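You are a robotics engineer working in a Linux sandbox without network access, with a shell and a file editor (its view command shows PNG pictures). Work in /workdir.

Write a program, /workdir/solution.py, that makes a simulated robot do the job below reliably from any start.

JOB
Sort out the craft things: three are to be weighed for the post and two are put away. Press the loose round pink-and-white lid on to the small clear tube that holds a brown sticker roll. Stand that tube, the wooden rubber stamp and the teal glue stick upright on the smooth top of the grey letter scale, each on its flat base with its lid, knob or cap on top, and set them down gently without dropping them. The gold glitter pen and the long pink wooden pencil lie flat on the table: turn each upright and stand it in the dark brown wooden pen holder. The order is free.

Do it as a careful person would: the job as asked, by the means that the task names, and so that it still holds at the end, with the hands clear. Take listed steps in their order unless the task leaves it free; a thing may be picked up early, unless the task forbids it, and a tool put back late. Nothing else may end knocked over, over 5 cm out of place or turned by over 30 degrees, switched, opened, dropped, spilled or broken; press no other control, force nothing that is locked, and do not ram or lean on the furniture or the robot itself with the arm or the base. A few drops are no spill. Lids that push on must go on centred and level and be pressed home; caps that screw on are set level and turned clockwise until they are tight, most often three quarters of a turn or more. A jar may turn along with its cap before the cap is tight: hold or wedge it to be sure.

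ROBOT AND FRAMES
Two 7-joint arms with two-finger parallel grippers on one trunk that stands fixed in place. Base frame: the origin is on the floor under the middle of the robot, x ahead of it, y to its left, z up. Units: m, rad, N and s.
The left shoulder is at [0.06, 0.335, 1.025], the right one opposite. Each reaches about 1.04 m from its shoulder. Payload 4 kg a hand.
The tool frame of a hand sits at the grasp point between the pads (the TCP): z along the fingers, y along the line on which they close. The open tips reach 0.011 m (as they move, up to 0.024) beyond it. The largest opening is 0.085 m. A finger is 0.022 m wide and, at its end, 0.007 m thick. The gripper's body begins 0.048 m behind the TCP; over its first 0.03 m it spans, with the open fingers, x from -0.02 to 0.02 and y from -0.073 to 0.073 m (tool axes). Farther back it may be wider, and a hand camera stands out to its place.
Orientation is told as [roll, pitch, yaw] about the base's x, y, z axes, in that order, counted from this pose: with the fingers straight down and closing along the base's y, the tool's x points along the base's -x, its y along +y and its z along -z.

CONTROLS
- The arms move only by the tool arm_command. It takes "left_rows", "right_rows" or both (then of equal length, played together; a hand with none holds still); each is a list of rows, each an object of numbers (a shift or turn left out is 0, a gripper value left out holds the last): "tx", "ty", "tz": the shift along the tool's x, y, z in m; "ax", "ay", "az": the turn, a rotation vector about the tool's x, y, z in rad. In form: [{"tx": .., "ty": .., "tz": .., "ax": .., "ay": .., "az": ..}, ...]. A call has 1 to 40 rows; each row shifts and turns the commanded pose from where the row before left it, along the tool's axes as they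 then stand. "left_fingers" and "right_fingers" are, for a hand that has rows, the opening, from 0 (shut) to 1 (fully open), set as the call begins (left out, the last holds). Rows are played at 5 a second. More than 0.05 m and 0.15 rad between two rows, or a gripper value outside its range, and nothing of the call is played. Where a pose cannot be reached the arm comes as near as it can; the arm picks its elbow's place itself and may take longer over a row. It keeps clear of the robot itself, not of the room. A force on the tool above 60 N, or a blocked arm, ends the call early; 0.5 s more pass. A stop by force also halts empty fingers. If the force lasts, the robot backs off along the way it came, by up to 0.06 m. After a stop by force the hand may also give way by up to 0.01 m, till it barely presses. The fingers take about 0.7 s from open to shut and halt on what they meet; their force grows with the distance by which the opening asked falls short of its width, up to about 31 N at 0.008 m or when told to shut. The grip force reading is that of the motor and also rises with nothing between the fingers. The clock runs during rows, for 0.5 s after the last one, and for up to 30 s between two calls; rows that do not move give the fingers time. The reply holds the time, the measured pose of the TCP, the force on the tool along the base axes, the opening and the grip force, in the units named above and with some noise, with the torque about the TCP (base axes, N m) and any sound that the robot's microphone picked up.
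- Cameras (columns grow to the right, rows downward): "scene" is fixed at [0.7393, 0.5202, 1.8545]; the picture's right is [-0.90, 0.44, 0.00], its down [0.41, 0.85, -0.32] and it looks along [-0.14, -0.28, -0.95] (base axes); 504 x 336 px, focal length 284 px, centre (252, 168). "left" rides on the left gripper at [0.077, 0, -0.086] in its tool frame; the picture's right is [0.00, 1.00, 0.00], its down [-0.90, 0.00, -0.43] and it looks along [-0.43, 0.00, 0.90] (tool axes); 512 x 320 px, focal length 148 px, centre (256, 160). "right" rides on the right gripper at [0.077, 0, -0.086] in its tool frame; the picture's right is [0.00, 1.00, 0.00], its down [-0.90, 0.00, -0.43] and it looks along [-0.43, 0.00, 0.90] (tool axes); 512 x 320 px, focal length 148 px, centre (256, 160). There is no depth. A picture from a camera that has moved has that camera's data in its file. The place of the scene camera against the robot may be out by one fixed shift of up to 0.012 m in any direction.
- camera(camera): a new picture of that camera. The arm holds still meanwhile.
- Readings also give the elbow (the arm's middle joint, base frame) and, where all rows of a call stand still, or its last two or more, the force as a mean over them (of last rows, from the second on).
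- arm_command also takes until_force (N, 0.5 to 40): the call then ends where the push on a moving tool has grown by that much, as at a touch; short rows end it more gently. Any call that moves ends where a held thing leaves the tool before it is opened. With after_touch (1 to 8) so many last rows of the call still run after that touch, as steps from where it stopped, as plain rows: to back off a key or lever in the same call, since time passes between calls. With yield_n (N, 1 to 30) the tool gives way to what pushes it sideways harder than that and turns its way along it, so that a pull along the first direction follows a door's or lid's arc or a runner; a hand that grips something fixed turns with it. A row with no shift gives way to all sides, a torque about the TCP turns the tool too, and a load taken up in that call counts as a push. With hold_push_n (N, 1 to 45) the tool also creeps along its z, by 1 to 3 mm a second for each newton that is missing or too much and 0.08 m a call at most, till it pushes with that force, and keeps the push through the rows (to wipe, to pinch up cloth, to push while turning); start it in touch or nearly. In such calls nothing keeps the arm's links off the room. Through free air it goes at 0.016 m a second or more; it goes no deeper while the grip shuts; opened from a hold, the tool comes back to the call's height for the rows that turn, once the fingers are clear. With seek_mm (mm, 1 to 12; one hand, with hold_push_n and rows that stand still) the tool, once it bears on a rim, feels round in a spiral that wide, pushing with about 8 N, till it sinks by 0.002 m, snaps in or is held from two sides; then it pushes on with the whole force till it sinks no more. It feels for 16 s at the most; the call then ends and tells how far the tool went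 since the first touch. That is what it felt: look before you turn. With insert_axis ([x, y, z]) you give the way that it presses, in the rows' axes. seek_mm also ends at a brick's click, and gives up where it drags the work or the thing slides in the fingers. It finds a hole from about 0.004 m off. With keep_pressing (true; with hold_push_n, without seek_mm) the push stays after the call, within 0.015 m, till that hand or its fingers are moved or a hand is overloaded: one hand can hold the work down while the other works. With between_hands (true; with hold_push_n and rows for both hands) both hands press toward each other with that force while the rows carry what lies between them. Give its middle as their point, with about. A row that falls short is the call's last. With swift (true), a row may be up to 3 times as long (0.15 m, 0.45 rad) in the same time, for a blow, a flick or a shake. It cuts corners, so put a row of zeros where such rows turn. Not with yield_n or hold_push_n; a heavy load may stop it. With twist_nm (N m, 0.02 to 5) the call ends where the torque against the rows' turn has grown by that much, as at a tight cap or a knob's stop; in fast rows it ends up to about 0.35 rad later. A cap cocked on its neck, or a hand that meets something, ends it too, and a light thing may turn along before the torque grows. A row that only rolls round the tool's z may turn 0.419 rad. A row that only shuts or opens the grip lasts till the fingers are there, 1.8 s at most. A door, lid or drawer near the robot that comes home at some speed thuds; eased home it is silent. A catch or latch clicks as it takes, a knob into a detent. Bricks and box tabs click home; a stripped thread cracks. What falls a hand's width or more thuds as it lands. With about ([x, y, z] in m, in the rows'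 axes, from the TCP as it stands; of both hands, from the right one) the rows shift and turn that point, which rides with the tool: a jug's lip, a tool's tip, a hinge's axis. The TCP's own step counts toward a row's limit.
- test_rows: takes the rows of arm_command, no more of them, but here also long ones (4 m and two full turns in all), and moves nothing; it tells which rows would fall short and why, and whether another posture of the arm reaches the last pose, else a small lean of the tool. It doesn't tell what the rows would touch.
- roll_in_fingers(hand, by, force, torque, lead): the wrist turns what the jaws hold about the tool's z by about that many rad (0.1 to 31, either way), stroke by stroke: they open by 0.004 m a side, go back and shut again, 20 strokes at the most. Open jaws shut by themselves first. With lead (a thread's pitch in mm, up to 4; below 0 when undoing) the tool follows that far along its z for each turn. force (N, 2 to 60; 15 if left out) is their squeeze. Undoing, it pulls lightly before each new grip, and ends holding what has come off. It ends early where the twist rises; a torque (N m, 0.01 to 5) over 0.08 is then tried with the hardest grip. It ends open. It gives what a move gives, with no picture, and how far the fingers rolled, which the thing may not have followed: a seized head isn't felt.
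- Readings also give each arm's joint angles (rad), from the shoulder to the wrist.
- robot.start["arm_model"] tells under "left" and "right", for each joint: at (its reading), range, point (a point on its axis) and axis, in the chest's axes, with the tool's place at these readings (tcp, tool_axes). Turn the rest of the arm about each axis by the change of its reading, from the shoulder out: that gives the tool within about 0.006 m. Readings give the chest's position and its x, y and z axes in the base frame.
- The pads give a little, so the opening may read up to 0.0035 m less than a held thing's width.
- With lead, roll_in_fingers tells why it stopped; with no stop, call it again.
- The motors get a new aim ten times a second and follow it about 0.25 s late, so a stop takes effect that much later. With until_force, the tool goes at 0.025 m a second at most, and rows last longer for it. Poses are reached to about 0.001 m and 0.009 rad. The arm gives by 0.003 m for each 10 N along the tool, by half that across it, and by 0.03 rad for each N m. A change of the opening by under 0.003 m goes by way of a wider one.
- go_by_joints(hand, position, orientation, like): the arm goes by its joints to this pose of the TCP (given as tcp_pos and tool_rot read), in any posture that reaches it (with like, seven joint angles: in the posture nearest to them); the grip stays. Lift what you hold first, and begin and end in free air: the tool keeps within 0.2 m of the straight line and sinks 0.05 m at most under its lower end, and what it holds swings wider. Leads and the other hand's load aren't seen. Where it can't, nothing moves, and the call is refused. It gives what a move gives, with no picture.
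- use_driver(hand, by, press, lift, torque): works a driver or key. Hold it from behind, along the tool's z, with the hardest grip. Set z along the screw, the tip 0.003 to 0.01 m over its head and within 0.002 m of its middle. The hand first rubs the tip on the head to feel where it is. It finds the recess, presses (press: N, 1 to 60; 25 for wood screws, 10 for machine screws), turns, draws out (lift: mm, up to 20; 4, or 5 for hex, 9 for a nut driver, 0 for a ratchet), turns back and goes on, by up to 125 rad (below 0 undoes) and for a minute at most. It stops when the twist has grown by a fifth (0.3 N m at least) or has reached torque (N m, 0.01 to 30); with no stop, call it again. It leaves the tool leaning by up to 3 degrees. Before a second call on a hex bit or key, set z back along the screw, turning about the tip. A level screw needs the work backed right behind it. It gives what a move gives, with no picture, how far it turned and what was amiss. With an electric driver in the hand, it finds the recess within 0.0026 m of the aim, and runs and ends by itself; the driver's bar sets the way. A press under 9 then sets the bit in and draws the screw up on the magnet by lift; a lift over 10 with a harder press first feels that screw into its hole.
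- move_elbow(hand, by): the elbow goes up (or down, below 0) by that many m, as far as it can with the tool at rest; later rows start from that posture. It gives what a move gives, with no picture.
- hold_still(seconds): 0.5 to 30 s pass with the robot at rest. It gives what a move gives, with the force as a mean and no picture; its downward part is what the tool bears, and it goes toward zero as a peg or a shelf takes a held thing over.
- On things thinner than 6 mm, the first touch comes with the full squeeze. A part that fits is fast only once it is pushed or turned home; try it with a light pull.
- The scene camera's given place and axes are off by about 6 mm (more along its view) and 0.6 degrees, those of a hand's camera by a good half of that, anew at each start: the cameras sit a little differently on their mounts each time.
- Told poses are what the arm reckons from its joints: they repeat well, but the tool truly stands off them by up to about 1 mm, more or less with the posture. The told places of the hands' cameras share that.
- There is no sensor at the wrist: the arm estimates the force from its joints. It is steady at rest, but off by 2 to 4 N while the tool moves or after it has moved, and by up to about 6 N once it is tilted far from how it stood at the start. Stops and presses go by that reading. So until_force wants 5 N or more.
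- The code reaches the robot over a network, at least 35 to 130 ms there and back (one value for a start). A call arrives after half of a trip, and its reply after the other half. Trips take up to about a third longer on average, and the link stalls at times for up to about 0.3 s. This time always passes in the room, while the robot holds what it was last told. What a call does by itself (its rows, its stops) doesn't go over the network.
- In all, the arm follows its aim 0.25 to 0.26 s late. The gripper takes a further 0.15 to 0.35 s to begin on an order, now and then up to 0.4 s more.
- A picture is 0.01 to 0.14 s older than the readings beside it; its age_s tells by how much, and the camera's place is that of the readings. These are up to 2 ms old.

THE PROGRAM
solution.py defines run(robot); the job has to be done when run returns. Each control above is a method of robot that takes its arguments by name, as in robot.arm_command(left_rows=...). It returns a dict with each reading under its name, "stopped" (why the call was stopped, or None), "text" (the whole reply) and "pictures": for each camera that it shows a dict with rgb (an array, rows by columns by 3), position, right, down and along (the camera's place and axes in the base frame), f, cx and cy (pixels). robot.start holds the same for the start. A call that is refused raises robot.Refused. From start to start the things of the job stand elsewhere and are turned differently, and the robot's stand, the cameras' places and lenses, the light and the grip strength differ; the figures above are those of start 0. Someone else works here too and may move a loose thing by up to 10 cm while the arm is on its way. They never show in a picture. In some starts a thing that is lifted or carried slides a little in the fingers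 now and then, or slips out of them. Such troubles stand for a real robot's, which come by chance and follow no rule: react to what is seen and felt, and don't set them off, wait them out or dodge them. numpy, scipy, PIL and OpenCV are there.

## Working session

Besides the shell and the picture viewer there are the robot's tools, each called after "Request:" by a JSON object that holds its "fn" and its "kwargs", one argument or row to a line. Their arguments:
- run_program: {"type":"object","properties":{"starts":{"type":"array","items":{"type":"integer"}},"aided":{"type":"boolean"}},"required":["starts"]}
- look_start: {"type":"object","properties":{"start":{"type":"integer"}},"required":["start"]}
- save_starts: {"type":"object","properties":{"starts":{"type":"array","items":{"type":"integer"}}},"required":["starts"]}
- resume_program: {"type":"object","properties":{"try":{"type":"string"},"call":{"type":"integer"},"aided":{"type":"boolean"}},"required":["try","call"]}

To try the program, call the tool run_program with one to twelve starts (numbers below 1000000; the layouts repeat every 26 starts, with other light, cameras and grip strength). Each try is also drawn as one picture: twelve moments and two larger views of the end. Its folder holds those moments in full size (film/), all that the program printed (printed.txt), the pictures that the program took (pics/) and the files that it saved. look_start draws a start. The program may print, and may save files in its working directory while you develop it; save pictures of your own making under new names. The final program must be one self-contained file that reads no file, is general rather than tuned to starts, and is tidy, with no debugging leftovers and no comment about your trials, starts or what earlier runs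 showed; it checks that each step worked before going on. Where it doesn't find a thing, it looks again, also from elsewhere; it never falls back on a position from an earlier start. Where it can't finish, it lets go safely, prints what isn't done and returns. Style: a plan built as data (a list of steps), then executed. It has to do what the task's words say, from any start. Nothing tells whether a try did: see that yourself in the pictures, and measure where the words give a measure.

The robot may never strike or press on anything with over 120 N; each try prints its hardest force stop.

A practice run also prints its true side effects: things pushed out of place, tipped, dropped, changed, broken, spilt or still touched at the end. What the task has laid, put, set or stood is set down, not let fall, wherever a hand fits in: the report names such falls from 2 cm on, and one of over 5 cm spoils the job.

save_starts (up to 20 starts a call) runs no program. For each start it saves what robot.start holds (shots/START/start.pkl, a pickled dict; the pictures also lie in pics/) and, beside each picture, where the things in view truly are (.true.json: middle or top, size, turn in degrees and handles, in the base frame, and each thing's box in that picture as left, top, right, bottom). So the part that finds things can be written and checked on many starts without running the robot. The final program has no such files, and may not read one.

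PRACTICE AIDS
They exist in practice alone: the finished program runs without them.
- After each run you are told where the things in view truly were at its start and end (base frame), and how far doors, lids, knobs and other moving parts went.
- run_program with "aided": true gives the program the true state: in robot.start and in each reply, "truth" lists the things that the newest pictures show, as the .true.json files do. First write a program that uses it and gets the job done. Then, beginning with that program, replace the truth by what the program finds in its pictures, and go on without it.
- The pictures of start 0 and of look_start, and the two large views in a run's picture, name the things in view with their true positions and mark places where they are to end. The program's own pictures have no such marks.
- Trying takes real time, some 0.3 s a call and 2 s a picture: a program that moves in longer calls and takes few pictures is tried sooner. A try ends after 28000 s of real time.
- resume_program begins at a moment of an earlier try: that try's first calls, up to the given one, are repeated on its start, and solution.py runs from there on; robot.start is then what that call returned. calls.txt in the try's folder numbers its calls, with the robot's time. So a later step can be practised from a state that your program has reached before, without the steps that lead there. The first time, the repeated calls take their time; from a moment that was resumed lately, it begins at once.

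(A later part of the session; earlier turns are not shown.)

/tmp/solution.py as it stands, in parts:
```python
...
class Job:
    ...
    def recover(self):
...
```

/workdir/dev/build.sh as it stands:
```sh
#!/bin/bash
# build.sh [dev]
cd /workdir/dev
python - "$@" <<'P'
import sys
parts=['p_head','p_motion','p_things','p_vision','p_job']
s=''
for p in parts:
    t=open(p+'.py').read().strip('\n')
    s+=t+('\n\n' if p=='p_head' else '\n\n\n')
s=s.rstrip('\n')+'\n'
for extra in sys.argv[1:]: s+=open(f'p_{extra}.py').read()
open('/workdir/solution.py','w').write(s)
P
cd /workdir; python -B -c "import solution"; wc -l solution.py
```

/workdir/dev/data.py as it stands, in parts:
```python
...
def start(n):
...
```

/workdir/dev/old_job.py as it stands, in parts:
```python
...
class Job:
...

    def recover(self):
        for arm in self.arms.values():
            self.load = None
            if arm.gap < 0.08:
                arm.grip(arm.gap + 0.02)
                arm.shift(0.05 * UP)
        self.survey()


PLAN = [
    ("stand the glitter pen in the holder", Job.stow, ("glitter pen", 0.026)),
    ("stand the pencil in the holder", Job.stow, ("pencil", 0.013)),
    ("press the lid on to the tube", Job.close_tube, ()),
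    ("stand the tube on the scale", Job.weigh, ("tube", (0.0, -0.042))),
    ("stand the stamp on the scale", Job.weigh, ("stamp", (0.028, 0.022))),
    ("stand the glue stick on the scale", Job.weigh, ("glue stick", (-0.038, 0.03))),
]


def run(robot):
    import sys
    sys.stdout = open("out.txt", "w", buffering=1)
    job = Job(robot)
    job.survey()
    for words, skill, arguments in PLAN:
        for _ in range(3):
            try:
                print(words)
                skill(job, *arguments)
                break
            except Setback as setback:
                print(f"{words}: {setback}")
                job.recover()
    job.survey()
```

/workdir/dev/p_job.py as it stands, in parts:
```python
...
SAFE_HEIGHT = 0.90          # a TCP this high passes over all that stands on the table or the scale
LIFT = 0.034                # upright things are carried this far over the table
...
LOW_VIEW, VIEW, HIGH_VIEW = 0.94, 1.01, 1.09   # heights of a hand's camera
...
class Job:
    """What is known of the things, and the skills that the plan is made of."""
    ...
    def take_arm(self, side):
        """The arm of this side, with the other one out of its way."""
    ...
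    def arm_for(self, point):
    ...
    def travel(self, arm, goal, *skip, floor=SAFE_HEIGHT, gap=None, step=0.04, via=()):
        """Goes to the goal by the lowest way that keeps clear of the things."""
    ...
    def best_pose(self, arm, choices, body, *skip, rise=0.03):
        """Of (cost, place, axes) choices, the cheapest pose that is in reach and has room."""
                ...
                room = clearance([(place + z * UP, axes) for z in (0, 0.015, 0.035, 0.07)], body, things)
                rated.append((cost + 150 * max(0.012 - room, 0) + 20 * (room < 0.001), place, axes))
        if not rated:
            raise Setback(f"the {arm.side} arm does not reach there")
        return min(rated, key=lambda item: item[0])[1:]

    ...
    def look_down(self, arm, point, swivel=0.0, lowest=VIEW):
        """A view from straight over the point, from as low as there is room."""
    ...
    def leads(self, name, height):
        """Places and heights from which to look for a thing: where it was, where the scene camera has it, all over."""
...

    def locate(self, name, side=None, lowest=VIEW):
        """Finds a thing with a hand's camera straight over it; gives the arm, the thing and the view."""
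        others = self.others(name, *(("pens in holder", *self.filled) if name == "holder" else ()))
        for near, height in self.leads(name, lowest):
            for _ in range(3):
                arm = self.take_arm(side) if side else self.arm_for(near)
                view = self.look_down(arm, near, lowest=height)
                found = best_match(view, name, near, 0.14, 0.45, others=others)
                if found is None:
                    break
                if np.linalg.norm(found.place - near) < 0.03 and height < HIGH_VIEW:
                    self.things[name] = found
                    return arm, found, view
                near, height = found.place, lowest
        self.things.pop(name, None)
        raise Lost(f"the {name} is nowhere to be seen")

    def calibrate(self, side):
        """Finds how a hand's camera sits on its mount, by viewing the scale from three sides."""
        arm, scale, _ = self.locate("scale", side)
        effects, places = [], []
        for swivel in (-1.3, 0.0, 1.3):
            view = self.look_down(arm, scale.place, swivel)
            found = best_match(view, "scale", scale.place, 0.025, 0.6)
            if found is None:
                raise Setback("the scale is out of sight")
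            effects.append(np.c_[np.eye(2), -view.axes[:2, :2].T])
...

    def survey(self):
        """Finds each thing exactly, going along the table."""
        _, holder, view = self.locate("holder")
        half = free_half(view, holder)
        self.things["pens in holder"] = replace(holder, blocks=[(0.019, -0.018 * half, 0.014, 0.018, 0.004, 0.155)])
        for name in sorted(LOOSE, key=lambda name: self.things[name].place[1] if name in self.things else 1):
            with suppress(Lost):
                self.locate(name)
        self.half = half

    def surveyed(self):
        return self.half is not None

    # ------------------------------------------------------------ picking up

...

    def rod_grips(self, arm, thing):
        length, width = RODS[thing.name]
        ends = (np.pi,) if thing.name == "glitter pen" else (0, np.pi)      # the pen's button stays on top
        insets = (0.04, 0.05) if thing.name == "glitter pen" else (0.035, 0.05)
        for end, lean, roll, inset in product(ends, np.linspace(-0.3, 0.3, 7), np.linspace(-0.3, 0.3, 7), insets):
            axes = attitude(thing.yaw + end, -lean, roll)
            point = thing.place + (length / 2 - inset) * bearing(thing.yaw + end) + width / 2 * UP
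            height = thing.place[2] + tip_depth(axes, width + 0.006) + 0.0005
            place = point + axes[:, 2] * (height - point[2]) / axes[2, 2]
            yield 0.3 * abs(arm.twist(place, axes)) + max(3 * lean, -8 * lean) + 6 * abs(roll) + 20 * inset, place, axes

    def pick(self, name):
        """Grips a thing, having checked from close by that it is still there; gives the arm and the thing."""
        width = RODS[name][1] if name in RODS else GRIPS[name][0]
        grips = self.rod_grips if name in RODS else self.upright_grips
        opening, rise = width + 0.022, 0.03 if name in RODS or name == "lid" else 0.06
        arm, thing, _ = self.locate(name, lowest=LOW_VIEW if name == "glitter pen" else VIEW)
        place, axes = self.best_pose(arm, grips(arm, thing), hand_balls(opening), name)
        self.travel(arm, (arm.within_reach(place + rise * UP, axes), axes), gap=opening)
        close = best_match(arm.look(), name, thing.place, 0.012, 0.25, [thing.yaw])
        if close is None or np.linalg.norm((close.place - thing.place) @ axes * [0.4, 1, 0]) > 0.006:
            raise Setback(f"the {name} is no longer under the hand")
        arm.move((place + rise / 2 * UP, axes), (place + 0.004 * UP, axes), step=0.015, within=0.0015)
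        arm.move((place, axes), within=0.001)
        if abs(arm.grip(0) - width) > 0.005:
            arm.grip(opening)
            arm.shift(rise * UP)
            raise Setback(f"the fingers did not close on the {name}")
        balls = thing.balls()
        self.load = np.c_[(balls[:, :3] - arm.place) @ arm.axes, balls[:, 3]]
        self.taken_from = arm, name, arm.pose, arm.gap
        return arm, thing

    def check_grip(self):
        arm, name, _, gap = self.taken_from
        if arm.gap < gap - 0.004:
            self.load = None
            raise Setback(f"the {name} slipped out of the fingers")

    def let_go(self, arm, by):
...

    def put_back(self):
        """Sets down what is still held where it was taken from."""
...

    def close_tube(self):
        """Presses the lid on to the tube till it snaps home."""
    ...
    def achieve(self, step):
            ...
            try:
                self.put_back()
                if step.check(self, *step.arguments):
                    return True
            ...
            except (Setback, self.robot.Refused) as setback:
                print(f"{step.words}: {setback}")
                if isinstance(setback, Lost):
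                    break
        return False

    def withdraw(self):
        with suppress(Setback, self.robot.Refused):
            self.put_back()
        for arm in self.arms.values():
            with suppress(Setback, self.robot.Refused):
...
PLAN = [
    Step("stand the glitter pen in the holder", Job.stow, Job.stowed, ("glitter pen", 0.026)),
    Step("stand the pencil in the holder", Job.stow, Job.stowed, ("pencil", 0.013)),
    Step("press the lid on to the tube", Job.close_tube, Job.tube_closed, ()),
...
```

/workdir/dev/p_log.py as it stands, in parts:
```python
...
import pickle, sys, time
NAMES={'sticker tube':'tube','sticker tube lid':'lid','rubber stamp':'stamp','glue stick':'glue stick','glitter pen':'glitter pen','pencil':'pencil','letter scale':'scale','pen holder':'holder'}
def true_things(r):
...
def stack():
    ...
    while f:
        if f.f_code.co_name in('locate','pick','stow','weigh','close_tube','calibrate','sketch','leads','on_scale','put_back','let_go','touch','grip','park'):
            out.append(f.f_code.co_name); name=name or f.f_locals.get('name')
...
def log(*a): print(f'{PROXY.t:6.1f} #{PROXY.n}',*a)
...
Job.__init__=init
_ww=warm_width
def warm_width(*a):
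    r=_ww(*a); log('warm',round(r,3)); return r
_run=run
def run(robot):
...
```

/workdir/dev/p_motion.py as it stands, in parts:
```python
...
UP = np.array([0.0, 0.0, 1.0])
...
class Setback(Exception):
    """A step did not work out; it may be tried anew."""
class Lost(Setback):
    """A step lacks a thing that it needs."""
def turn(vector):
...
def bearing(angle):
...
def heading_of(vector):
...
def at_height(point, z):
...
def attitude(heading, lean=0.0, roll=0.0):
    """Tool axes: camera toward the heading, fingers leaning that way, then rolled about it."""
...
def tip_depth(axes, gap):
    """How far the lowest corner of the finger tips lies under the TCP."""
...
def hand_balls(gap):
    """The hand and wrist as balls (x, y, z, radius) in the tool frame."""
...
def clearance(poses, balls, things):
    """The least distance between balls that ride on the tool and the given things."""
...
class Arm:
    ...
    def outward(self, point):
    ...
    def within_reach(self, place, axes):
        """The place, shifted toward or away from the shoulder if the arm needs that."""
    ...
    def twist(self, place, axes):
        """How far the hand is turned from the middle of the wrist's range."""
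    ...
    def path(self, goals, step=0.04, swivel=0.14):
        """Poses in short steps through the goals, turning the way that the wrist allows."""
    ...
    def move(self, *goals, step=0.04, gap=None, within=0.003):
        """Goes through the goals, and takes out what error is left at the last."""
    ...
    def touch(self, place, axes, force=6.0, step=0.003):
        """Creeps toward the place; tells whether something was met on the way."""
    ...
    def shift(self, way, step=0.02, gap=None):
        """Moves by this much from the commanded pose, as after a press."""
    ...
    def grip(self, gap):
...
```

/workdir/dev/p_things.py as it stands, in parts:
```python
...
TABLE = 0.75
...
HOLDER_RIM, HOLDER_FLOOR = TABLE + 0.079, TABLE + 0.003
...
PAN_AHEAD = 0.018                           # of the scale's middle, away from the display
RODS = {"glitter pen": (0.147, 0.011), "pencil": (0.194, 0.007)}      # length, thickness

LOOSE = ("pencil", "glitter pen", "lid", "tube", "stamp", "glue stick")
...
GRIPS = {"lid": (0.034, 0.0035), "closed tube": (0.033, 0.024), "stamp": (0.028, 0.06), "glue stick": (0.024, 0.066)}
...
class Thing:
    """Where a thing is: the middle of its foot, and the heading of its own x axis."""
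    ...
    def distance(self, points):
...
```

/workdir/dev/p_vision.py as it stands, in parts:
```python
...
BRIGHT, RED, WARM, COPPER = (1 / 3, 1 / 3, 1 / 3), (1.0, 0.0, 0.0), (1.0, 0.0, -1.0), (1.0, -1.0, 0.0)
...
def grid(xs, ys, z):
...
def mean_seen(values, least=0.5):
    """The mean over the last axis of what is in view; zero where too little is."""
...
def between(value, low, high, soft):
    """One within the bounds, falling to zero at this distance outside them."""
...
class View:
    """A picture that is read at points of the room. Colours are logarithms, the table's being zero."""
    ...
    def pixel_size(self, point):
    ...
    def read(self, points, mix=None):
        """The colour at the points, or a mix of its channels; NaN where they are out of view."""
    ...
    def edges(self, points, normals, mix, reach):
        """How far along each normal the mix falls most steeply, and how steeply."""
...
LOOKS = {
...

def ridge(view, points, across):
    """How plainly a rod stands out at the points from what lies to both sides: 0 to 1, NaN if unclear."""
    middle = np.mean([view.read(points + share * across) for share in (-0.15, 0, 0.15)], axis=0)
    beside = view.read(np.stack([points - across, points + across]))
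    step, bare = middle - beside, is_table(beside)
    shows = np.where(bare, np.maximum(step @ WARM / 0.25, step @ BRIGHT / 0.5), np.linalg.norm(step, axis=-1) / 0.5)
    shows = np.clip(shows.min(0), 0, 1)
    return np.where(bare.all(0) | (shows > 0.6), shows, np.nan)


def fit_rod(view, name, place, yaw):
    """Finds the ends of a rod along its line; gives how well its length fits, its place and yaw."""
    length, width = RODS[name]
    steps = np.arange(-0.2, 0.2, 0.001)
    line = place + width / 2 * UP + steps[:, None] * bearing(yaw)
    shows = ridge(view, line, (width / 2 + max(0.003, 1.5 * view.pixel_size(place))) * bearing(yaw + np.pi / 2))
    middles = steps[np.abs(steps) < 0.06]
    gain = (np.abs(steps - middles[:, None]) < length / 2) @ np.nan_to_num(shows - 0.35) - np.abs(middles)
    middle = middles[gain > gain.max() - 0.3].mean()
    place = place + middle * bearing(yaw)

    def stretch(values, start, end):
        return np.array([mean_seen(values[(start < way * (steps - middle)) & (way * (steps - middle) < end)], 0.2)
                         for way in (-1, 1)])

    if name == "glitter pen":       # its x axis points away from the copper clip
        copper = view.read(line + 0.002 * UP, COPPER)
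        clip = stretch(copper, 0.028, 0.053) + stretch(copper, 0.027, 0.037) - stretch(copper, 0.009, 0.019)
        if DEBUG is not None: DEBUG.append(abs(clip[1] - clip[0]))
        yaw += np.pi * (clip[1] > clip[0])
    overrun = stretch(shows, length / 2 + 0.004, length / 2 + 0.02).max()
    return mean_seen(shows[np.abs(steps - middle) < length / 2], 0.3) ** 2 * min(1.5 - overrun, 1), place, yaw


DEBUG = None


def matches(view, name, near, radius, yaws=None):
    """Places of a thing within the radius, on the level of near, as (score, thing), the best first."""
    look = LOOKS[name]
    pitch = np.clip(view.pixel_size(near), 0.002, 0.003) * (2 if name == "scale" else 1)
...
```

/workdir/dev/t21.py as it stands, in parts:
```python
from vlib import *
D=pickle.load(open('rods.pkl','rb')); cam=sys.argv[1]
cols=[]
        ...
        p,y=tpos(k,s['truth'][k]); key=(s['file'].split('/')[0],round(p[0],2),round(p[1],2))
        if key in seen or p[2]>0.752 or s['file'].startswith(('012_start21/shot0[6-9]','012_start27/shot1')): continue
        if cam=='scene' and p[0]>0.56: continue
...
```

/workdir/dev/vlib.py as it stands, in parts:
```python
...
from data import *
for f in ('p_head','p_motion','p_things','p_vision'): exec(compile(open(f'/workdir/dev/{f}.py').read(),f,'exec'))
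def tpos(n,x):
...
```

View /tmp/a.png

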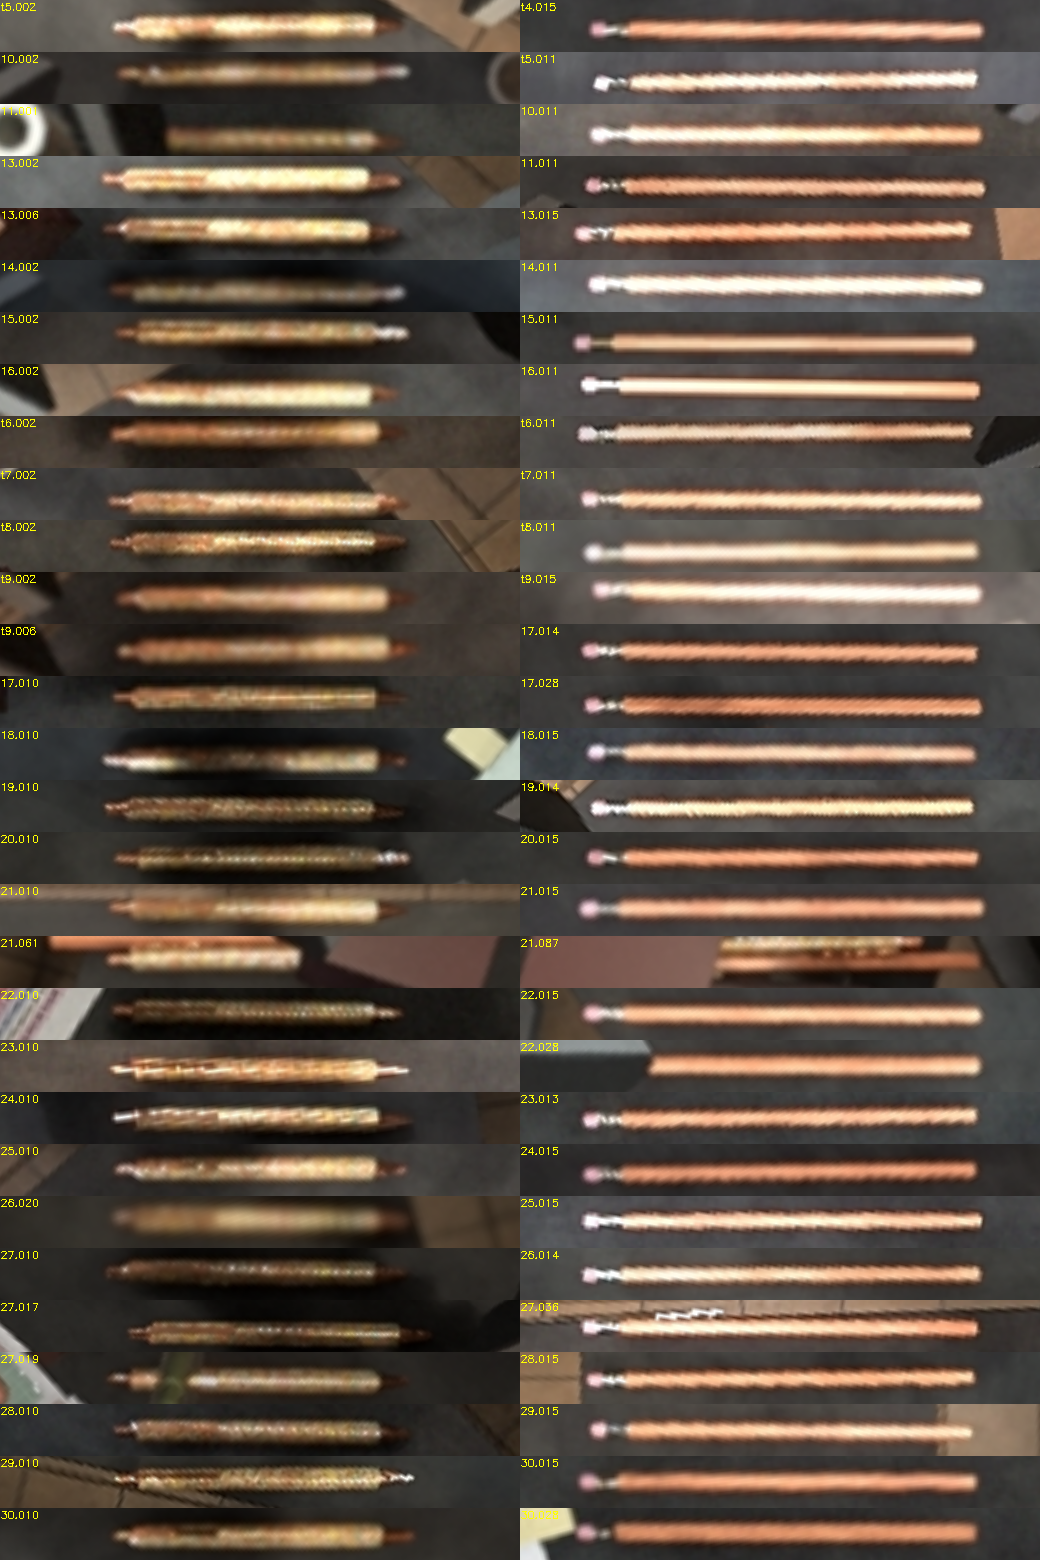

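```bash
cd /workdir/dev; cp p_vision.py p_vision.v1; cp p_job.py p_job.v1; export OMP_NUM_THREADS=1 OPENBLAS_NUM_THREADS=1; python - <<'E'
s=open('p_vision.py').read()
a=s.index('def ridge('); b=s.index('def matches(')
s=s[:a]+'''def ridge(view, points, across, colour):
    """How plainly a rod of this colour stands out at the points from both sides: 0 to 1, NaN if unclear."""
    beside = view.read(np.stack([points - across, points + across]))
    step = np.mean([view.read(points + share * across) for share in (-0.15, 0, 0.15)], axis=0) - beside
    size = np.sum((colour - beside) ** 2, axis=-1)
    on_table = np.maximum(step @ WARM / 0.25, step @ BRIGHT / 0.5)
    elsewhere = 1.4 * np.sum(step * (colour - beside), axis=-1) / np.where(size > 0.08, size, np.nan)
    return np.fmin(*np.where(is_table(beside), on_table, elsewhere)).clip(0, 1)


def fit_rod(view, name, place, yaw):
    """Finds the ends of a rod along its line; gives how well its length fits, its place and yaw."""
    length, width = RODS[name]
    steps = np.arange(-0.2, 0.2, 0.001)
    line = place + width / 2 * UP + steps[:, None] * bearing(yaw)
    across = (width / 2 + max(0.003, 1.5 * view.pixel_size(place))) * bearing(yaw + np.pi / 2)
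    shows = ridge(view, line, across, mean_seen(view.read(line[np.abs(steps) < 0.04]).T, 0.2))
    middles = steps[np.abs(steps) < 0.06]
    gain = (np.abs(steps - middles[:, None]) < length / 2) @ np.nan_to_num(shows - 0.35) - np.abs(middles)
    middle = middles[gain > gain.max() - 0.3].mean()

    def stretch(values, start, end):
        return np.array([mean_seen(values[(start < way * (steps - middle)) & (way * (steps - middle) < end)], 0.2)
                         for way in (-1, 1)])

    covered = mean_seen(shows[np.abs(steps - middle) < length / 2 - 0.012], 0.3)
    overrun = stretch(shows, length / 2 + 0.004, length / 2 + 0.022).max()
    place = place + middle * bearing(yaw)
    if name == "glitter pen":       # its x axis points away from the copper clip
        copper = view.read(line + 0.002 * UP, COPPER)
        clip = stretch(copper, 0.028, 0.053) + stretch(copper, 0.027, 0.037) - stretch(copper, 0.009, 0.019)
        yaw += np.pi * (clip[1] > clip[0])
    DEBUG.append((covered, overrun))
    return between(covered, 0.95, 1, 0.4) * between(overrun, 0, 0.3, 0.8), place, yaw


DEBUG = []


'''+s[b:]
open('p_vision.py','w').write(s)
E
cat > t20.py <<'E'
from vlib import *
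import vlib
np.set_printoptions(linewidth=220,suppress=True)
R={}
for s in pickle.load(open('rods.pkl','rb')):
    f=s['file']
    if f.startswith(('012_start21','012_start27')) and int(f[-3:])>50: continue
    v=View(s['pic'],s['shift'],s['gap']); k=s['name']; p,y=tpos(k,s['truth'][k]); o=[n for n in RODS if n!=k][0]
    if s['cam']=='scene' and not np.isfinite(v.read(p[None])).all(): continue
    row=[]
    for n in (k,o):
        vlib.DEBUG.clear(); c=matches(v,n,p,0.015,[y]); row+=[c[0][0],*vlib.DEBUG[0]] if c else [0,0,0]
        if n==k: t=c[0][1] if c else Thing(k,p,y)
    look=LOOKS['glitter pen']; pts,nr=(look.outline[:,j:j+3]@turn(t.yaw*UP).T for j in(0,3))
    off,st=v.edges(t.place+pts,nr,RED,0.004); w=10+2000*np.median(off[st>0]) if (st>0).any() else 0
    R.setdefault((s['cam'],k),[]).append([*row,row[0]-row[3],w,(t.place-p)@bearing(y)*1000])
    if (row[0]<row[3]+0.3 or row[0]<.7) and s['cam']=='hand' or row[0]<row[3] and row[3]>.3: print(s['file'],s['cam'],k,np.round(R[s['cam'],k][-1],2))
print('own cov over riv cov over diff width along')
for k,a in R.items(): print(k,len(a)); print(np.percentile(a,[0,5,50,95,100],axis=0).round(2))
E
python t20.py
```

```text
s9 scene glitter pen [ 0.45  1.    0.05  0.62  0.87  0.02 -0.16  9.33  3.84]
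s26 scene glitter pen [ 0.    1.    0.03  0.68  0.88  0.01 -0.68  7.51 -6.07]
s37 scene glitter pen [  0.31   0.99   0.19   0.5    0.83   0.2   -0.2    9.38 -12.1 ]
010_start11/shot000 scene glitter pen [ 0.62  0.98  0.59  0.75  0.9   0.08 -0.14  8.8   8.26]
010_start11/shot001 hand glitter pen [ 1.02  1.    0.05  0.95  0.98  0.23  0.07  7.05 -0.85]
010_start9/shot000 scene glitter pen [ 0.31  1.    0.03  0.6   0.87  0.02 -0.29  9.64  3.38]
012_start19/shot017 hand glitter pen [ 1.03  1.    0.01  0.97  0.95  0.06  0.06  9.94 -5.56]
012_start20/shot017 hand glitter pen [1.03 1.   0.02 0.88 0.9  0.03 0.15 7.55 0.58]
012_start21/shot010 hand glitter pen [ 0.3   0.68  0.    0.05  0.58  0.01  0.25  7.77 -8.01]
012_start22/shot028 hand pencil [ 1.02  1.    0.01  1.02  1.    0.03 -0.    7.88  7.06]
012_start23/shot017 hand glitter pen [ 0.94  1.    0.02  0.65  0.87  0.02  0.3  10.08 -1.54]
012_start26/shot000 scene glitter pen [ 0.    1.    0.05  0.62  0.87  0.04 -0.62  7.87 -3.97]
012_start30/shot010 hand glitter pen [1.03 1.   0.08 0.76 0.91 0.03 0.26 9.2  1.21]
012_start30/shot017 hand glitter pen [ 1.03  1.    0.29  0.97  0.96  0.02  0.06 10.46  0.83]
own cov over riv cov over diff width along
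('scene', 'glitter pen') 77
[[  0.     0.     0.     0.     0.     0.    -0.68   6.17 -26.07]
 [  0.     0.9    0.     0.     0.     0.    -0.17   7.13 -22.97]
 [  1.02   1.     0.05   0.57   0.84   0.04   0.44   8.77  -3.97]
 [  1.03   1.     0.31   0.74   0.9    0.21   0.58  10.75  12.24]
 [  1.03   1.     0.59   0.78   0.92   0.35   1.02  15.52  24.45]]
('scene', 'pencil') 77
[[  0.     0.     0.     0.     0.     0.    -0.13   5.03 -19.45]
 [  0.     0.     0.     0.     0.     0.     0.     5.45 -11.51]
 [  1.02   1.     0.13   0.13   1.     1.     0.9    6.71   0.  ]
 [  1.03   1.     0.25   0.19   1.     1.     0.97  10.14  18.09]
 [  1.03   1.     0.27   0.51   1.     1.     1.02  15.2   25.07]]
('hand', 'glitter pen') 56
[[ 0.3   0.68  0.    0.05  0.58  0.    0.06  5.16 -8.01]
 [ 0.81  0.88  0.01  0.21  0.73  0.01  0.13  6.18 -5.93]
 [ 1.03  1.    0.05  0.62  0.84  0.03  0.39  8.87 -1.39]
 [ 1.03  1.    0.18  0.9   0.92  0.2   0.71 10.18  1.75]
 [ 1.03  1.    0.36  0.97  0.98  0.4   0.91 10.68  9.73]]
('hand', 'pencil') 50
[[ 0.83  0.99  0.    0.    1.    0.03 -0.    5.85 -3.33]
 [ 1.01  1.    0.01  0.04  1.    0.95  0.79  6.04 -1.77]
 [ 1.02  1.    0.08  0.13  1.    1.    0.9   6.57  1.5 ]
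 [ 1.03  1.    0.19  0.19  1.    1.    0.99  7.95  4.34]
 [ 1.03  1.    0.45  1.02  1.    1.    1.02  8.14  7.06]]
```

```bash
cd /workdir/dev; export OMP_NUM_THREADS=1 OPENBLAS_NUM_THREADS=1; python - <<'E'
s=open('p_vision.py').read()
a=s.index('def ridge('); b=s.index('def matches(')
s=s[:a]+'''def ridge(view, points, across):
    """How plainly a rod stands out at the points from what lies to both sides: 0 to 1, NaN if unclear."""
    middle = np.mean([view.read(points + share * across) for share in (-0.15, 0, 0.15)], axis=0)
    beside = view.read(np.stack([points - across, points + across]))
    step, bare = middle - beside, is_table(beside)
    shows = np.where(bare, np.maximum(step @ WARM / 0.25, step @ BRIGHT / 0.5), np.linalg.norm(step, axis=-1) / 0.5)
    shows = np.clip(shows, 0, 1)
    absent = np.where(bare, shows < 0.3, False).any(0) | (shows < 0.25).all(0)
    return np.where(bare.all(0) | absent | (shows.min(0) > 0.6), shows.min(0), np.nan)


def fit_rod(view, name, place, yaw):
    """Finds the ends of a rod along its line; gives how well its length fits, its place and yaw."""
    length, width = RODS[name]
    steps = np.arange(-0.2, 0.2, 0.001)
    line = place + width / 2 * UP + steps[:, None] * bearing(yaw)
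    shows = ridge(view, line, (width / 2 + max(0.003, 1.5 * view.pixel_size(place))) * bearing(yaw + np.pi / 2))
    middles = steps[np.abs(steps) < 0.06]
    gains = {rod: (np.abs(steps - middles[:, None]) < RODS[rod][0] / 2) @ np.nan_to_num(shows - 0.4) - np.abs(middles)
             for rod in RODS}
    middle = middles[gains[name] > gains[name].max() - 0.3].mean()
    behind_rival = np.max(list(gains.values())) - gains[name].max()

    def stretch(values, start, end):
        return np.array([mean_seen(values[(start < way * (steps - middle)) & (way * (steps - middle) < end)], 0.2)
                         for way in (-1, 1)])

    covered = mean_seen(shows[np.abs(steps - middle) < length / 2], 0.3)
    overrun = stretch(shows, length / 2 + 0.004, length / 2 + 0.02).max()
    place = place + middle * bearing(yaw)
    if name == "glitter pen":       # its x axis points away from the copper clip
        copper = view.read(line + 0.002 * UP, COPPER)
        clip = stretch(copper, 0.028, 0.053) + stretch(copper, 0.027, 0.037) - stretch(copper, 0.009, 0.019)
        yaw += np.pi * (clip[1] > clip[0])
    DEBUG.append((covered, gains['pencil'].max()-gains['glitter pen'].max()))
    return covered ** 2 * min(1.5 - overrun, 1) * between(behind_rival, 0, 2, 10), place, yaw


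DEBUG = []


'''+s[b:]
open('p_vision.py','w').write(s)
E
python t20.py
```

```text
s5 scene glitter pen [ 0.32  0.99  7.49  0.7   0.95  6.67 -0.38  7.96 -9.34]
s11 scene glitter pen [ 0.04  1.   11.35  0.73  0.91  9.38 -0.69  8.8   8.76]
s26 scene glitter pen [ 0.    1.   10.2   0.71  0.96  9.91 -0.71  7.51 -6.07]
s31 scene glitter pen [ 0.05  1.   11.31  0.39  0.96  9.79 -0.34  8.93 12.2 ]
s37 scene glitter pen [  0.     0.97  12.27   0.59   0.91   9.98  -0.59   9.31 -34.59]
s43 scene glitter pen [ 0.    0.99 14.4   0.78  0.98 11.83 -0.78  9.93 23.45]
s45 scene glitter pen [ 0.27  0.99  7.12  0.63  0.91  4.83 -0.36  6.84 -8.97]
008_start5/shot000 scene glitter pen [ 0.39  0.99  6.41  0.7   0.94  5.75 -0.31  8.22 -9.84]
008_start5/shot002 hand glitter pen [ 1.01  0.99 -1.05  0.73  0.94 -1.79  0.27  9.49 -0.61]
010_start11/shot000 scene glitter pen [ 0.    1.   12.97  0.74  0.93 10.92 -0.74  8.8   8.26]
010_start11/shot001 hand glitter pen [ 1.01  0.99 -1.05  0.91  0.96 -0.42  0.1   6.99 -1.35]
010_start11/shot002 hand glitter pen [ 0.17  1.   10.37  0.71  0.89  6.58 -0.54  7.95 -2.7 ]
012_start19/shot017 hand glitter pen [ 1.03  1.   -0.01  0.98  0.99  0.02  0.05 10.17 -5.06]
012_start20/shot010 hand glitter pen [ 1.03  1.   -1.71  0.74  0.92 -2.35  0.29  5.16  0.57]
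012_start20/shot017 hand glitter pen [ 1.02  1.   -0.    0.94  0.97 -0.01  0.08  7.55  0.58]
012_start21/shot000 scene glitter pen [ 0.    0.99 12.23  0.37  0.95 12.53 -0.37  7.35  7.  ]
012_start22/shot028 hand pencil [1.01 0.99 3.31 0.95 1.   2.73 0.06 7.88 7.06]
012_start26/shot000 scene glitter pen [ 0.    0.99  5.9   0.69  0.95  7.12 -0.69  7.87 -3.97]
012_start26/shot020 hand glitter pen [ 1.02  1.   -4.09  0.72  0.93 -1.23  0.29  9.77 -0.11]
012_start27/shot017 hand glitter pen [ 1.03  1.    1.65  0.79  0.93 -0.85  0.24  6.87  9.73]
012_start29/shot010 hand glitter pen [ 0.44  0.98  5.03  0.76  0.96  6.55 -0.32  8.91  1.7 ]
012_start29/shot025 hand glitter pen [ 0.43  0.98  5.48  0.53  0.96  6.09 -0.1   9.2   1.75]
012_start29/shot026 hand glitter pen [ 0.21  0.97  8.6   0.49  0.96 13.82 -0.28  9.26  1.25]
012_start30/shot017 hand glitter pen [ 0.9   1.    3.27  0.97  0.99  4.35 -0.08 10.46  0.83]
012_start30/shot028 hand pencil [ 0.58  1.   27.6   0.    1.   27.6   0.58  8.16 -3.92]
012_start30/shot029 hand pencil [ 0.54  1.   27.6   0.    1.   27.6   0.54  7.9  -0.61]
own cov over riv cov over diff width along
('scene', 'glitter pen') 77
[[  0.     0.   -15.19   0.     0.   -15.11  -0.78   6.17 -34.59]
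 [  0.     0.97 -13.23   0.     0.   -13.49  -0.69   7.16 -25.58]
 [  1.02   1.    -6.01   0.27   0.83  -6.28   0.68   8.77  -2.95]
 [  1.03   1.    11.52   0.72   0.95   9.93   1.02  10.74  12.29]
 [  1.03   1.    14.4    0.78   0.98  12.53   1.03  15.52  23.45]]
('scene', 'pencil') 77
[[  0.     0.     0.     0.     0.     0.     0.     5.03 -19.45]
 [  0.     0.     0.     0.     0.     0.     0.     5.45 -11.51]
 [  1.02   1.    27.6    0.     1.    27.59   1.02   6.7    0.  ]
 [  1.03   1.    27.6    0.     1.    27.6    1.03  10.14  18.09]
 [  1.03   1.    27.6    0.     1.    27.6    1.03  15.2   25.07]]
('hand', 'glitter pen') 56
[[  0.17   0.97 -15.47   0.     0.69 -16.34  -0.54   5.16  -5.85]
 [  0.44   0.98 -14.06   0.     0.77 -14.21  -0.14   6.56  -5.29]
 [  1.02   1.    -4.17   0.36   0.85  -4.61   0.65   8.87  -1.27]
 [  1.03   1.     5.14   0.92   0.97   6.21   1.02  10.18   1.75]
 [  1.03   1.    10.37   0.98   0.99  13.82   1.03  10.68   9.73]]
('hand', 'pencil') 50
[[ 0.54  0.99  3.31  0.    0.99  2.73  0.06  5.96 -3.92]
 [ 0.99  1.   25.75  0.    1.   24.79  0.76  6.09 -2.18]
 [ 1.02  1.   27.6   0.    1.   27.59  1.02  6.57  1.07]
 [ 1.03  1.   27.6   0.    1.   27.6   1.03  7.95  4.34]
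 [ 1.03  1.   27.6   0.95  1.   27.6   1.03  8.16  7.06]]
```

```bash
cd /workdir/dev; export OMP_NUM_THREADS=1 OPENBLAS_NUM_THREADS=1; python - <<'E'
s=open('p_vision.py').read()
a=s.index('def ridge('); b=s.index('def matches(')
s=s[:a]+'''def ridge(view, points, across):
    """How plainly a rod stands out at the points from what lies to both sides: 0 to 1, NaN if unclear."""
    middle = np.mean([view.read(points + share * across) for share in (-0.15, 0, 0.15)], axis=0)
    beside = view.read(np.stack([points - across, points + across]))
    step, bare = middle - beside, is_table(beside)
    shows = np.where(bare, np.maximum(step @ WARM / 0.25, step @ BRIGHT / 0.5), np.linalg.norm(step, axis=-1) / 0.5)
    shows = np.clip(shows.min(0), 0, 1)
    return np.where(bare.all(0) | (shows > 0.6), shows, np.nan)


def fit_rod(view, name, place, yaw):
    """Finds the ends of a rod along its line; gives how well its length fits, its place and yaw."""
    length, width = RODS[name]
    steps = np.arange(-0.2, 0.2, 0.001)
    line = place + width / 2 * UP + steps[:, None] * bearing(yaw)
    shows = ridge(view, line, (width / 2 + max(0.003, 1.5 * view.pixel_size(place))) * bearing(yaw + np.pi / 2))
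    middles = steps[np.abs(steps) < 0.06]
    spans = {rod: np.abs(steps - middles[:, None]) < RODS[rod][0] / 2 for rod in RODS}
    gain = spans[name] @ np.nan_to_num(shows - 0.35) - np.abs(middles)
    middle = middles[gain > gain.max() - 0.3].mean()
    support = {rod: np.max(spans[rod] @ (np.nan_to_num(shows) - 0.8)) for rod in RODS}

    def stretch(values, start, end):
        return np.array([mean_seen(values[(start < way * (steps - middle)) & (way * (steps - middle) < end)], 0.2)
                         for way in (-1, 1)])

    covered = mean_seen(shows[np.abs(steps - middle) < length / 2], 0.3)
    overrun = stretch(shows, length / 2 + 0.004, length / 2 + 0.02).min()
    place = place + middle * bearing(yaw)
    if name == "glitter pen":       # its x axis points away from the copper clip
        copper = view.read(line + 0.002 * UP, COPPER)
        clip = stretch(copper, 0.028, 0.053) + stretch(copper, 0.027, 0.037) - stretch(copper, 0.009, 0.019)
        yaw += np.pi * (clip[1] > clip[0])
    likelier = max(RODS, key=support.get) == name
    DEBUG.append((covered, support['pencil']-support['glitter pen']))
    return covered ** 2 * min(1.5 - overrun, 1) * (1 if likelier else 0.55), place, yaw


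DEBUG = []


'''+s[b:]
open('p_vision.py','w').write(s)
E
python t20.py
```

```text
s26 scene glitter pen [  0.     1.   -14.44   0.4    0.97 -17.28  -0.4    7.51  -6.07]
012_start22/shot028 hand pencil [  0.56   0.99 -29.99   1.02   1.   -31.03  -0.47   7.88   7.06]
012_start26/shot000 scene glitter pen [  0.     0.99 -19.59   0.39   0.96 -20.15  -0.39   7.87  -3.97]
own cov over riv cov over diff width along
('scene', 'glitter pen') 77
[[  0.     0.   -34.8    0.     0.   -34.85  -0.4    6.17 -34.59]
 [  0.     0.97 -34.45   0.     0.   -34.26   0.     7.16 -25.58]
 [  1.02   1.   -27.65   0.32   0.86 -27.99   0.67   8.77  -2.95]
 [  1.03   1.    -9.32   0.43   0.98   0.     0.77  10.74  12.29]
 [  1.03   1.     0.     0.48   0.99   0.     1.02  15.52  23.95]]
('scene', 'pencil') 77
[[  0.     0.    -0.51   0.     0.    -7.12  -0.28   5.03 -19.45]
 [  0.     0.     0.     0.     0.     0.     0.     5.45 -11.26]
 [  1.02   1.     9.2    0.28   1.     9.2    0.74   6.7    0.  ]
 [  1.03   1.     9.2    0.29   1.     9.2    0.9   10.14  18.09]
 [  1.03   1.     9.2    0.64   1.     9.2    1.02  15.2   25.07]]
('hand', 'glitter pen') 56
[[  0.87   0.97 -36.53   0.04   0.72 -36.69   0.48   5.16  -5.85]
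 [  0.93   0.98 -35.83   0.21   0.78 -35.78   0.51   6.56  -5.46]
 [  1.02   1.   -30.73   0.35   0.88 -30.26   0.67   8.87  -1.05]
 [  1.03   1.   -19.45   0.52   0.99 -21.11   0.77  10.11   1.75]
 [  1.03   1.    -8.81   0.54   0.99 -10.98   0.83  10.68   9.73]]
('hand', 'pencil') 50
[[  0.56   0.99 -29.99   0.     0.99 -31.03  -0.47   5.96  -3.92]
 [  1.     1.     7.19   0.08   1.     5.3    0.73   6.09  -2.18]
 [  1.02   1.     9.2    0.28   1.     9.2    0.74   6.58   1.07]
 [  1.03   1.     9.2    0.29   1.     9.2    0.94   7.95   4.34]
 [  1.03   1.     9.2    1.02   1.     9.2    1.02   8.16   7.06]]
```

```bash
cd /workdir/dev; export OMP_NUM_THREADS=1 OPENBLAS_NUM_THREADS=1; python - <<'E'
def sub(s,a,b):
    assert s.count(a)==1,(s.count(a),a)
    return s.replace(a,b)
def between(s,a,b,new):
    i=s.index(a); j=s.index(b,i) if b else len(s)
    return s[:i]+new+s[j:]
s=open('p_vision.py').read()
s=sub(s,"    DEBUG.append((covered, support['pencil']-support['glitter pen']))\n","")
s=sub(s,"DEBUG = []\n\n\n","")
s=between(s,'def warm_width(',None,'''def warm_area(view, holder, half):
    """How much gold and pink sticks out over the holder's near wall, in square metres."""
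    points = grid(np.arange(-0.06, -0.023, 0.001), half * np.arange(-0.04, 0.07, 0.001), HOLDER_RIM - TABLE)
    return 1e-6 * np.sum(view.read(placed(holder.place[None], holder.yaw, points), WARM) > 0.2)
''')
open('p_vision.py','w').write(s)

s=open('p_things.py').read()
s=sub(s,'''RODS = {"glitter pen": (0.147, 0.011), "pencil": (0.194, 0.007)}''','''RODS = {"glitter pen": (0.147, 0.0107), "pencil": (0.194, 0.007)}''')
open('p_things.py','w').write(s)

s=open('p_job.py').read()
s=sub(s,'''                rated.append((cost + 150 * max(0.012 - room, 0) + 20 * (room < 0.001), place, axes))
        if not rated:
            raise Setback(f"the {arm.side} arm does not reach there")
''','''                if room > -0.002:
                    rated.append((cost + 150 * max(0.012 - room, 0) + 20 * (room < 0.003), place, axes))
        if not rated:
            raise Setback(f"the {arm.side} arm has no room or reach for it")
''')
s=between(s,'    def locate(','    def calibrate(','''    def locate(self, name, side=None, lowest=VIEW):
        """Finds a thing with a hand's camera straight over it; gives the arm, the thing and the view."""
        others = self.others(name, *(("pens in holder", *self.filled) if name == "holder" else ()))
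        for least in (0.6, 0.45):
            for near, height in self.leads(name, lowest):
                for agreement in (0.03, 0.012):     # what is found afresh has to show at the same place twice
                    arm = self.take_arm(side) if side else self.arm_for(near)
                    view = self.look_down(arm, near, lowest=height)
                    found = best_match(view, name, near, 0.14, least, others=others)
                    if found is None:
                        break
                    if np.linalg.norm(found.place - near) < agreement and height < HIGH_VIEW:
                        self.things[name] = found
                        return arm, found, view
                    near, height = found.place, VIEW
        self.things.pop(name, None)
        raise Lost(f"the {name} is nowhere to be seen")

    def locate_holder(self):
        """Finds the holder and its free half; gives it, and how much of the rods sticks out of it."""
        _, holder, view = self.locate("holder")
        self.half = self.half or free_half(view, holder)
        self.things["pens in holder"] = replace(holder, blocks=[(0.019, -0.018 * self.half, 0.014, 0.018, 0.004, 0.155)])
        return holder, warm_area(view, holder, self.half)

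''')
s=between(s,'    def survey(','    # ------------------------------------------------------------ picking','''    def survey(self):
        """Finds each thing exactly, going along the table."""
        self.locate_holder()
        for name in sorted(LOOSE, key=lambda name: self.things[name].place[1] if name in self.things else 1):
            with suppress(Lost):
                self.locate(name)

    def surveyed(self):
        return self.half is not None and all(name in self.things for name in LOOSE)

''')
s=between(s,'    def rod_grips(','    def check_grip(','''    def rod_grips(self, arm, thing):
        """Grips near the end that is to be on top, with the camera toward it; for the pen that is best its button."""
        length, width = RODS[thing.name]
        insets = (0.036, 0.046) if thing.name == "glitter pen" else (0.032,)
        for end, lean, roll, inset in product((0, np.pi), np.linspace(-0.1, 0.4, 6), np.linspace(-0.5, 0.5, 11), insets):
            axes = attitude(thing.yaw + end, -lean, roll)
            point = thing.place + (length / 2 - inset) * bearing(thing.yaw + end) + width / 2 * UP
            height = thing.place[2] + tip_depth(axes, width + 0.006) + 0.0005
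            place = point + axes[:, 2] * (height - point[2]) / axes[2, 2]
            cost = 0.3 * abs(arm.twist(place, axes)) + 5 * abs(lean - 0.09) + 4 * abs(roll) + 25 * roll ** 2 + 20 * inset
            yield cost + 5 * (thing.name == "glitter pen" and end == 0), place, axes

    def pick(self, name):
        """Grips a thing, having checked from close by that it is still there; gives the arm and the thing."""
        width = RODS[name][1] if name in RODS else GRIPS[name][0]
        grips = self.rod_grips if name in RODS else self.upright_grips
        opening, rise = width + 0.022, 0.03 if name in RODS or name == "lid" else 0.06
        arm, thing, _ = self.locate(name, lowest=LOW_VIEW if name == "glitter pen" else VIEW)
        place, axes = self.best_pose(arm, grips(arm, thing), hand_balls(opening), name)
        self.travel(arm, (arm.within_reach(place + rise * UP, axes), axes), gap=opening)
        close = best_match(arm.look(), name, thing.place, 0.012, 0.12, [thing.yaw])
        if close is None or np.linalg.norm((close.place - thing.place) @ axes * [0.4, 1, 0]) > 0.006:
            raise Setback(f"the {name} is no longer under the hand")
        arm.move((place + rise / 2 * UP, axes), (place + 0.004 * UP, axes), step=0.015, within=0.0015)
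        arm.move((place, axes), within=0.001)
        gap = arm.grip(0)
        felt = min(RODS, key=lambda rod: abs(RODS[rod][1] - gap)) if name in RODS else name
        if abs(gap - width) > 0.005 or felt != name:
            arm.grip(opening)
            if abs(gap - width) <= 0.005 and gap > 0.005:
                self.things[felt] = replace(self.things.pop(name), name=felt)
            raise Setback(f"the fingers did not close on the {name}")
        balls = thing.balls()
        self.load = np.c_[(balls[:, :3] - arm.place) @ arm.axes, balls[:, 3]]
        self.taken_from = arm, name, arm.pose, arm.gap
        return arm, thing

''')
s=between(s,'    def put_back(','    def close_tube(','''    def recover(self):
        """Sets down what is still held where it was taken from, and lifts the hands clear."""
        if self.load is not None:
            arm, name, (place, axes), _ = self.taken_from
            self.travel(arm, (place + 0.025 * UP, axes), name, floor=place[2] + LIFT, step=0.025)
            arm.touch(place, axes, force=5)
            self.let_go(arm, 0.02)
        for arm in self.arms.values():
            if arm.place[2] < SAFE_HEIGHT - 0.02:
                arm.shift((SAFE_HEIGHT - arm.place[2]) * UP)

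    # ------------------------------------------------------------ skills

    def stow(self, name, slot):
        """Turns a pen or pencil upright and stands it in the holder, leaning away from the pens that are in it."""
        holder, area = self.locate_holder()
        arm, rod = self.pick(name)
        length, width = RODS[name]
        place, axes = arm.pose
        down = bearing(rod.yaw) * -np.sign(bearing(rod.yaw) @ axes[:, 0])
        tip = (rod.place + width / 2 * UP + length / 2 * down - place) @ axes * [1, 0, 1]
        pitch = np.arcsin(down @ axes[:, 2])
        arm.move((arm.within_reach(place + 0.03 * UP, axes), axes), step=0.01)
        self.check_grip()

        tilt = turn(turn(holder.yaw * UP) @ [-0.06 * self.half, -0.13, 0])      # toward the free near corner
        way = tilt @ -UP
        mouth = holder.point(-0.003, slot * self.half, HOLDER_RIM - TABLE)
        foot = mouth + way * (HOLDER_FLOOR - HOLDER_RIM) / way[2]
        choices = []
        for offset in np.linspace(-0.9, 0.9, 13):
            axes = tilt @ attitude(holder.yaw + offset, np.pi / 2 - pitch)
            choices.append((abs(offset + 0.45 * self.half), foot - axes @ tip, axes))
        place, axes = self.best_pose(arm, choices, hand_balls(width + 0.01), name, rise=0.15)
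        above = mouth - 0.085 * way - axes @ tip
        ahead = bearing(heading_of(axes[:, 2]))
        turning = arm.place + np.clip(0.62 - arm.place[0], 0, 0.1) * bearing(0)
        via = [(at_height(turning, SAFE_HEIGHT), attitude(arm.outward(turning), -pitch)),
               (at_height(above - 0.04 * ahead, above[2]), attitude(arm.outward(above), 1.4 - pitch))]
        self.travel(arm, (above, axes), name, via=via, step=0.03)
        self.check_grip()
        arm.move((above + 0.065 * way, axes), step=0.015, within=0.001)
        arm.touch(place - 0.004 * way, axes, step=0.004)
        self.check_grip()
        if (place - arm.place) @ way > 0.025:
            arm.move((above, axes), step=0.01)
            raise Setback(f"the {name} did not go into the holder")
        self.let_go(arm, 0.01)
        self.filled[name] = area if self.filled else 0.0
        self.things[name] = replace(holder, blocks=[(-length / 7, (slot + 0.007) * self.half, length / 9, 0.008, 0.005, length)])
        arm.move((arm.place - 0.06 * ahead, axes), step=0.015)
        arm.move((at_height(arm.place, 1.0), attitude(arm.outward(arm.place), 1.4 - pitch)))

    def stowed(self, name, _):
        if name in self.filled and self.locate_holder()[1] < self.filled[name] + 7e-5:
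            del self.filled[name], self.things[name]
        return name in self.filled

''')
s=sub(s,'''                self.put_back()
                if step.check''','''                if step.check''')
s=sub(s,'''                print(f"{step.words}: {setback}")
''','''                print(f"{step.words}: {setback}")
                with suppress(Setback, self.robot.Refused):
                    self.recover()
''')
s=sub(s,'''        with suppress(Setback, self.robot.Refused):
            self.put_back()
        for arm''','''        for arm''')
s=sub(s,'("glitter pen", 0.026)','("glitter pen", 0.027)')
s=sub(s,'("pencil", 0.013)','("pencil", 0.014)')
open('p_job.py','w').write(s)

s=open('p_log.py').read()
s=between(s,'_ww=warm_width','_run=run','''_ww=warm_area
def warm_area(*a):
    r=_ww(*a); K=PROXY.known; h=np.array(K['holder']['centre']) if K else 0
    log('warm',round(r*1e6),[(n[:3],((K[n]['centre']-h)*1000).round().astype(int).tolist()) for n in ('glitter pen','pencil','charm') if n in K and K[n]['centre'][2]>0.79]); return r
''')
s=sub(s,"'pen holder':'holder'}","'pen holder':'holder','book charm pen':'charm'}")
s=sub(s,"'put_back'","'recover'")
open('p_log.py','w').write(s)
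E
cat > rep.sh <<'E'
#!/bin/bash
for d in /workdir/runs/$1_*; do echo "== $(basename $d): warm $(grep warm $d/out.txt | awk '{printf "%d ",$4}') $(grep warm $d/out.txt | tail -1 | cut -d[ -f2- | tr -d "'()") lid $(grep 'lid pressed' $d/out.txt | sed 's/.*off tube//' | tr '\n' ' ')"; grep -v -E " (loc|held|warm|shift) |sketch \[\]|heard: snap|The job is done" $d/out.txt | cut -c1-170 | head -${2:-14}; done
E
./build.sh log
cat > t22.py <<'E'
# feasibility of rod grips and insertions, with random moves
import sys; sys.path.insert(0,'/workdir/dev')
from data import *
for f in ('p_head','p_motion','p_things','p_vision','p_job'): exec(compile(open(f'/workdir/dev/{f}.py').read(),f,'exec'))
from vlib import tpos
import collections
rng=np.random.default_rng(1)
class R: pass
stat=collections.Counter()
for n in range(26):
    d,T=start(n); r=R(); r.start=d; job=Job(r)
    for k in T: job.things[k]=Thing(k,*tpos(k,T[k]))
    h=job.things['holder']; job.things['pens in holder']=replace(h,blocks=[(0.019,-0.018,0.014,0.018,0.004,0.155)])
    sx=job.things['scale'].place[0]
    for k in RODS:
        if k not in job.things: print(n,k,'missing'); continue
        t0=job.things[k]
        for trial in range(int(sys.argv[1])):
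            t=t0
            while trial:
                t=replace(t0,place=t0.place+rng.uniform(.06,.1)*bearing(rng.uniform(0,6.3)))
                pts=np.array([t.point(x,0,0.004) for x in np.linspace(-.5,.5,20)*RODS[k][0]])
                if min(o.distance(pts).min() for o in job.others(k))>0.015 and t.place[0]>sx-0.14 and pts[:,0].max()<max(sx+0.13,t0.place[0]+.1): break
            arm=job.arms['left' if t.place[1]>0.05 else 'right']
            ch=list(job.rod_grips(arm,t))
            try: p,ax=job.best_pose(arm,ch,hand_balls(RODS[k][1]+.022),k)
            except Setback: print(n,k,trial,'NONE',t.place.round(3),round(np.degrees(t.yaw))); stat[k,trial>0,'none']+=1; continue
            down=bearing(t.yaw)*-np.sign(bearing(t.yaw)@ax[:,0]); pitch=np.arcsin(down@ax[:,2]); roll=np.arcsin(ax[2,1])
            room=clearance([(p+z*UP,ax) for z in (0,.015,.035,.07)],hand_balls(RODS[k][1]+.022),job.others(k))
            flip=k=='glitter pen' and down@bearing(t.yaw)<0
            stat[k,trial>0,'flip' if flip else '', 'roll' if abs(roll)>.25 else '', 'tight' if room<.005 else '']+=1
            if not trial and (flip or abs(roll)>.05 or abs(pitch-.1)>.05 or room<.012): print(n,k,'pitch',pitch.round(1),'roll',roll.round(1),'room',round(room*1000),'flip' if flip else '')
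for k in sorted(stat,key=str): print(k,stat[k])
E
time python t22.py 6
```

```text
1049 solution.py
1 glitter pen pitch -0.1 roll 0.0 room 17 
2 pencil pitch 0.0 roll 0.0 room 10 
8 glitter pen pitch 0.0 roll 0.0 room 14 
12 glitter pen pitch 0.1 roll -0.1 room 160 
13 pencil pitch 0.0 roll 0.0 room 136 
16 pencil pitch 0.0 roll 0.2 room 113 
17 glitter pen pitch -0.1 roll 0.0 room 7 
18 glitter pen pitch 0.1 roll 0.1 room 14 
18 pencil pitch 0.0 roll 0.0 room 13 
19 glitter pen pitch 0.1 roll 0.0 room 99 flip
22 glitter pen pitch 0.0 roll 0.0 room 121 
24 glitter pen pitch -0.1 roll -0.2 room 6 
('glitter pen', False, '', '', '') 25
('glitter pen', False, 'flip', '', '') 1
('glitter pen', True, '', '', '') 122
('glitter pen', True, '', 'roll', '') 1
('glitter pen', True, 'flip', '', '') 7
('pencil', False, '', '', '') 26
('pencil', True, '', '', '') 129
('pencil', True, '', 'roll', '') 1
real	0m17.854s
user	0m17.113s
sys	0m0.070s
```

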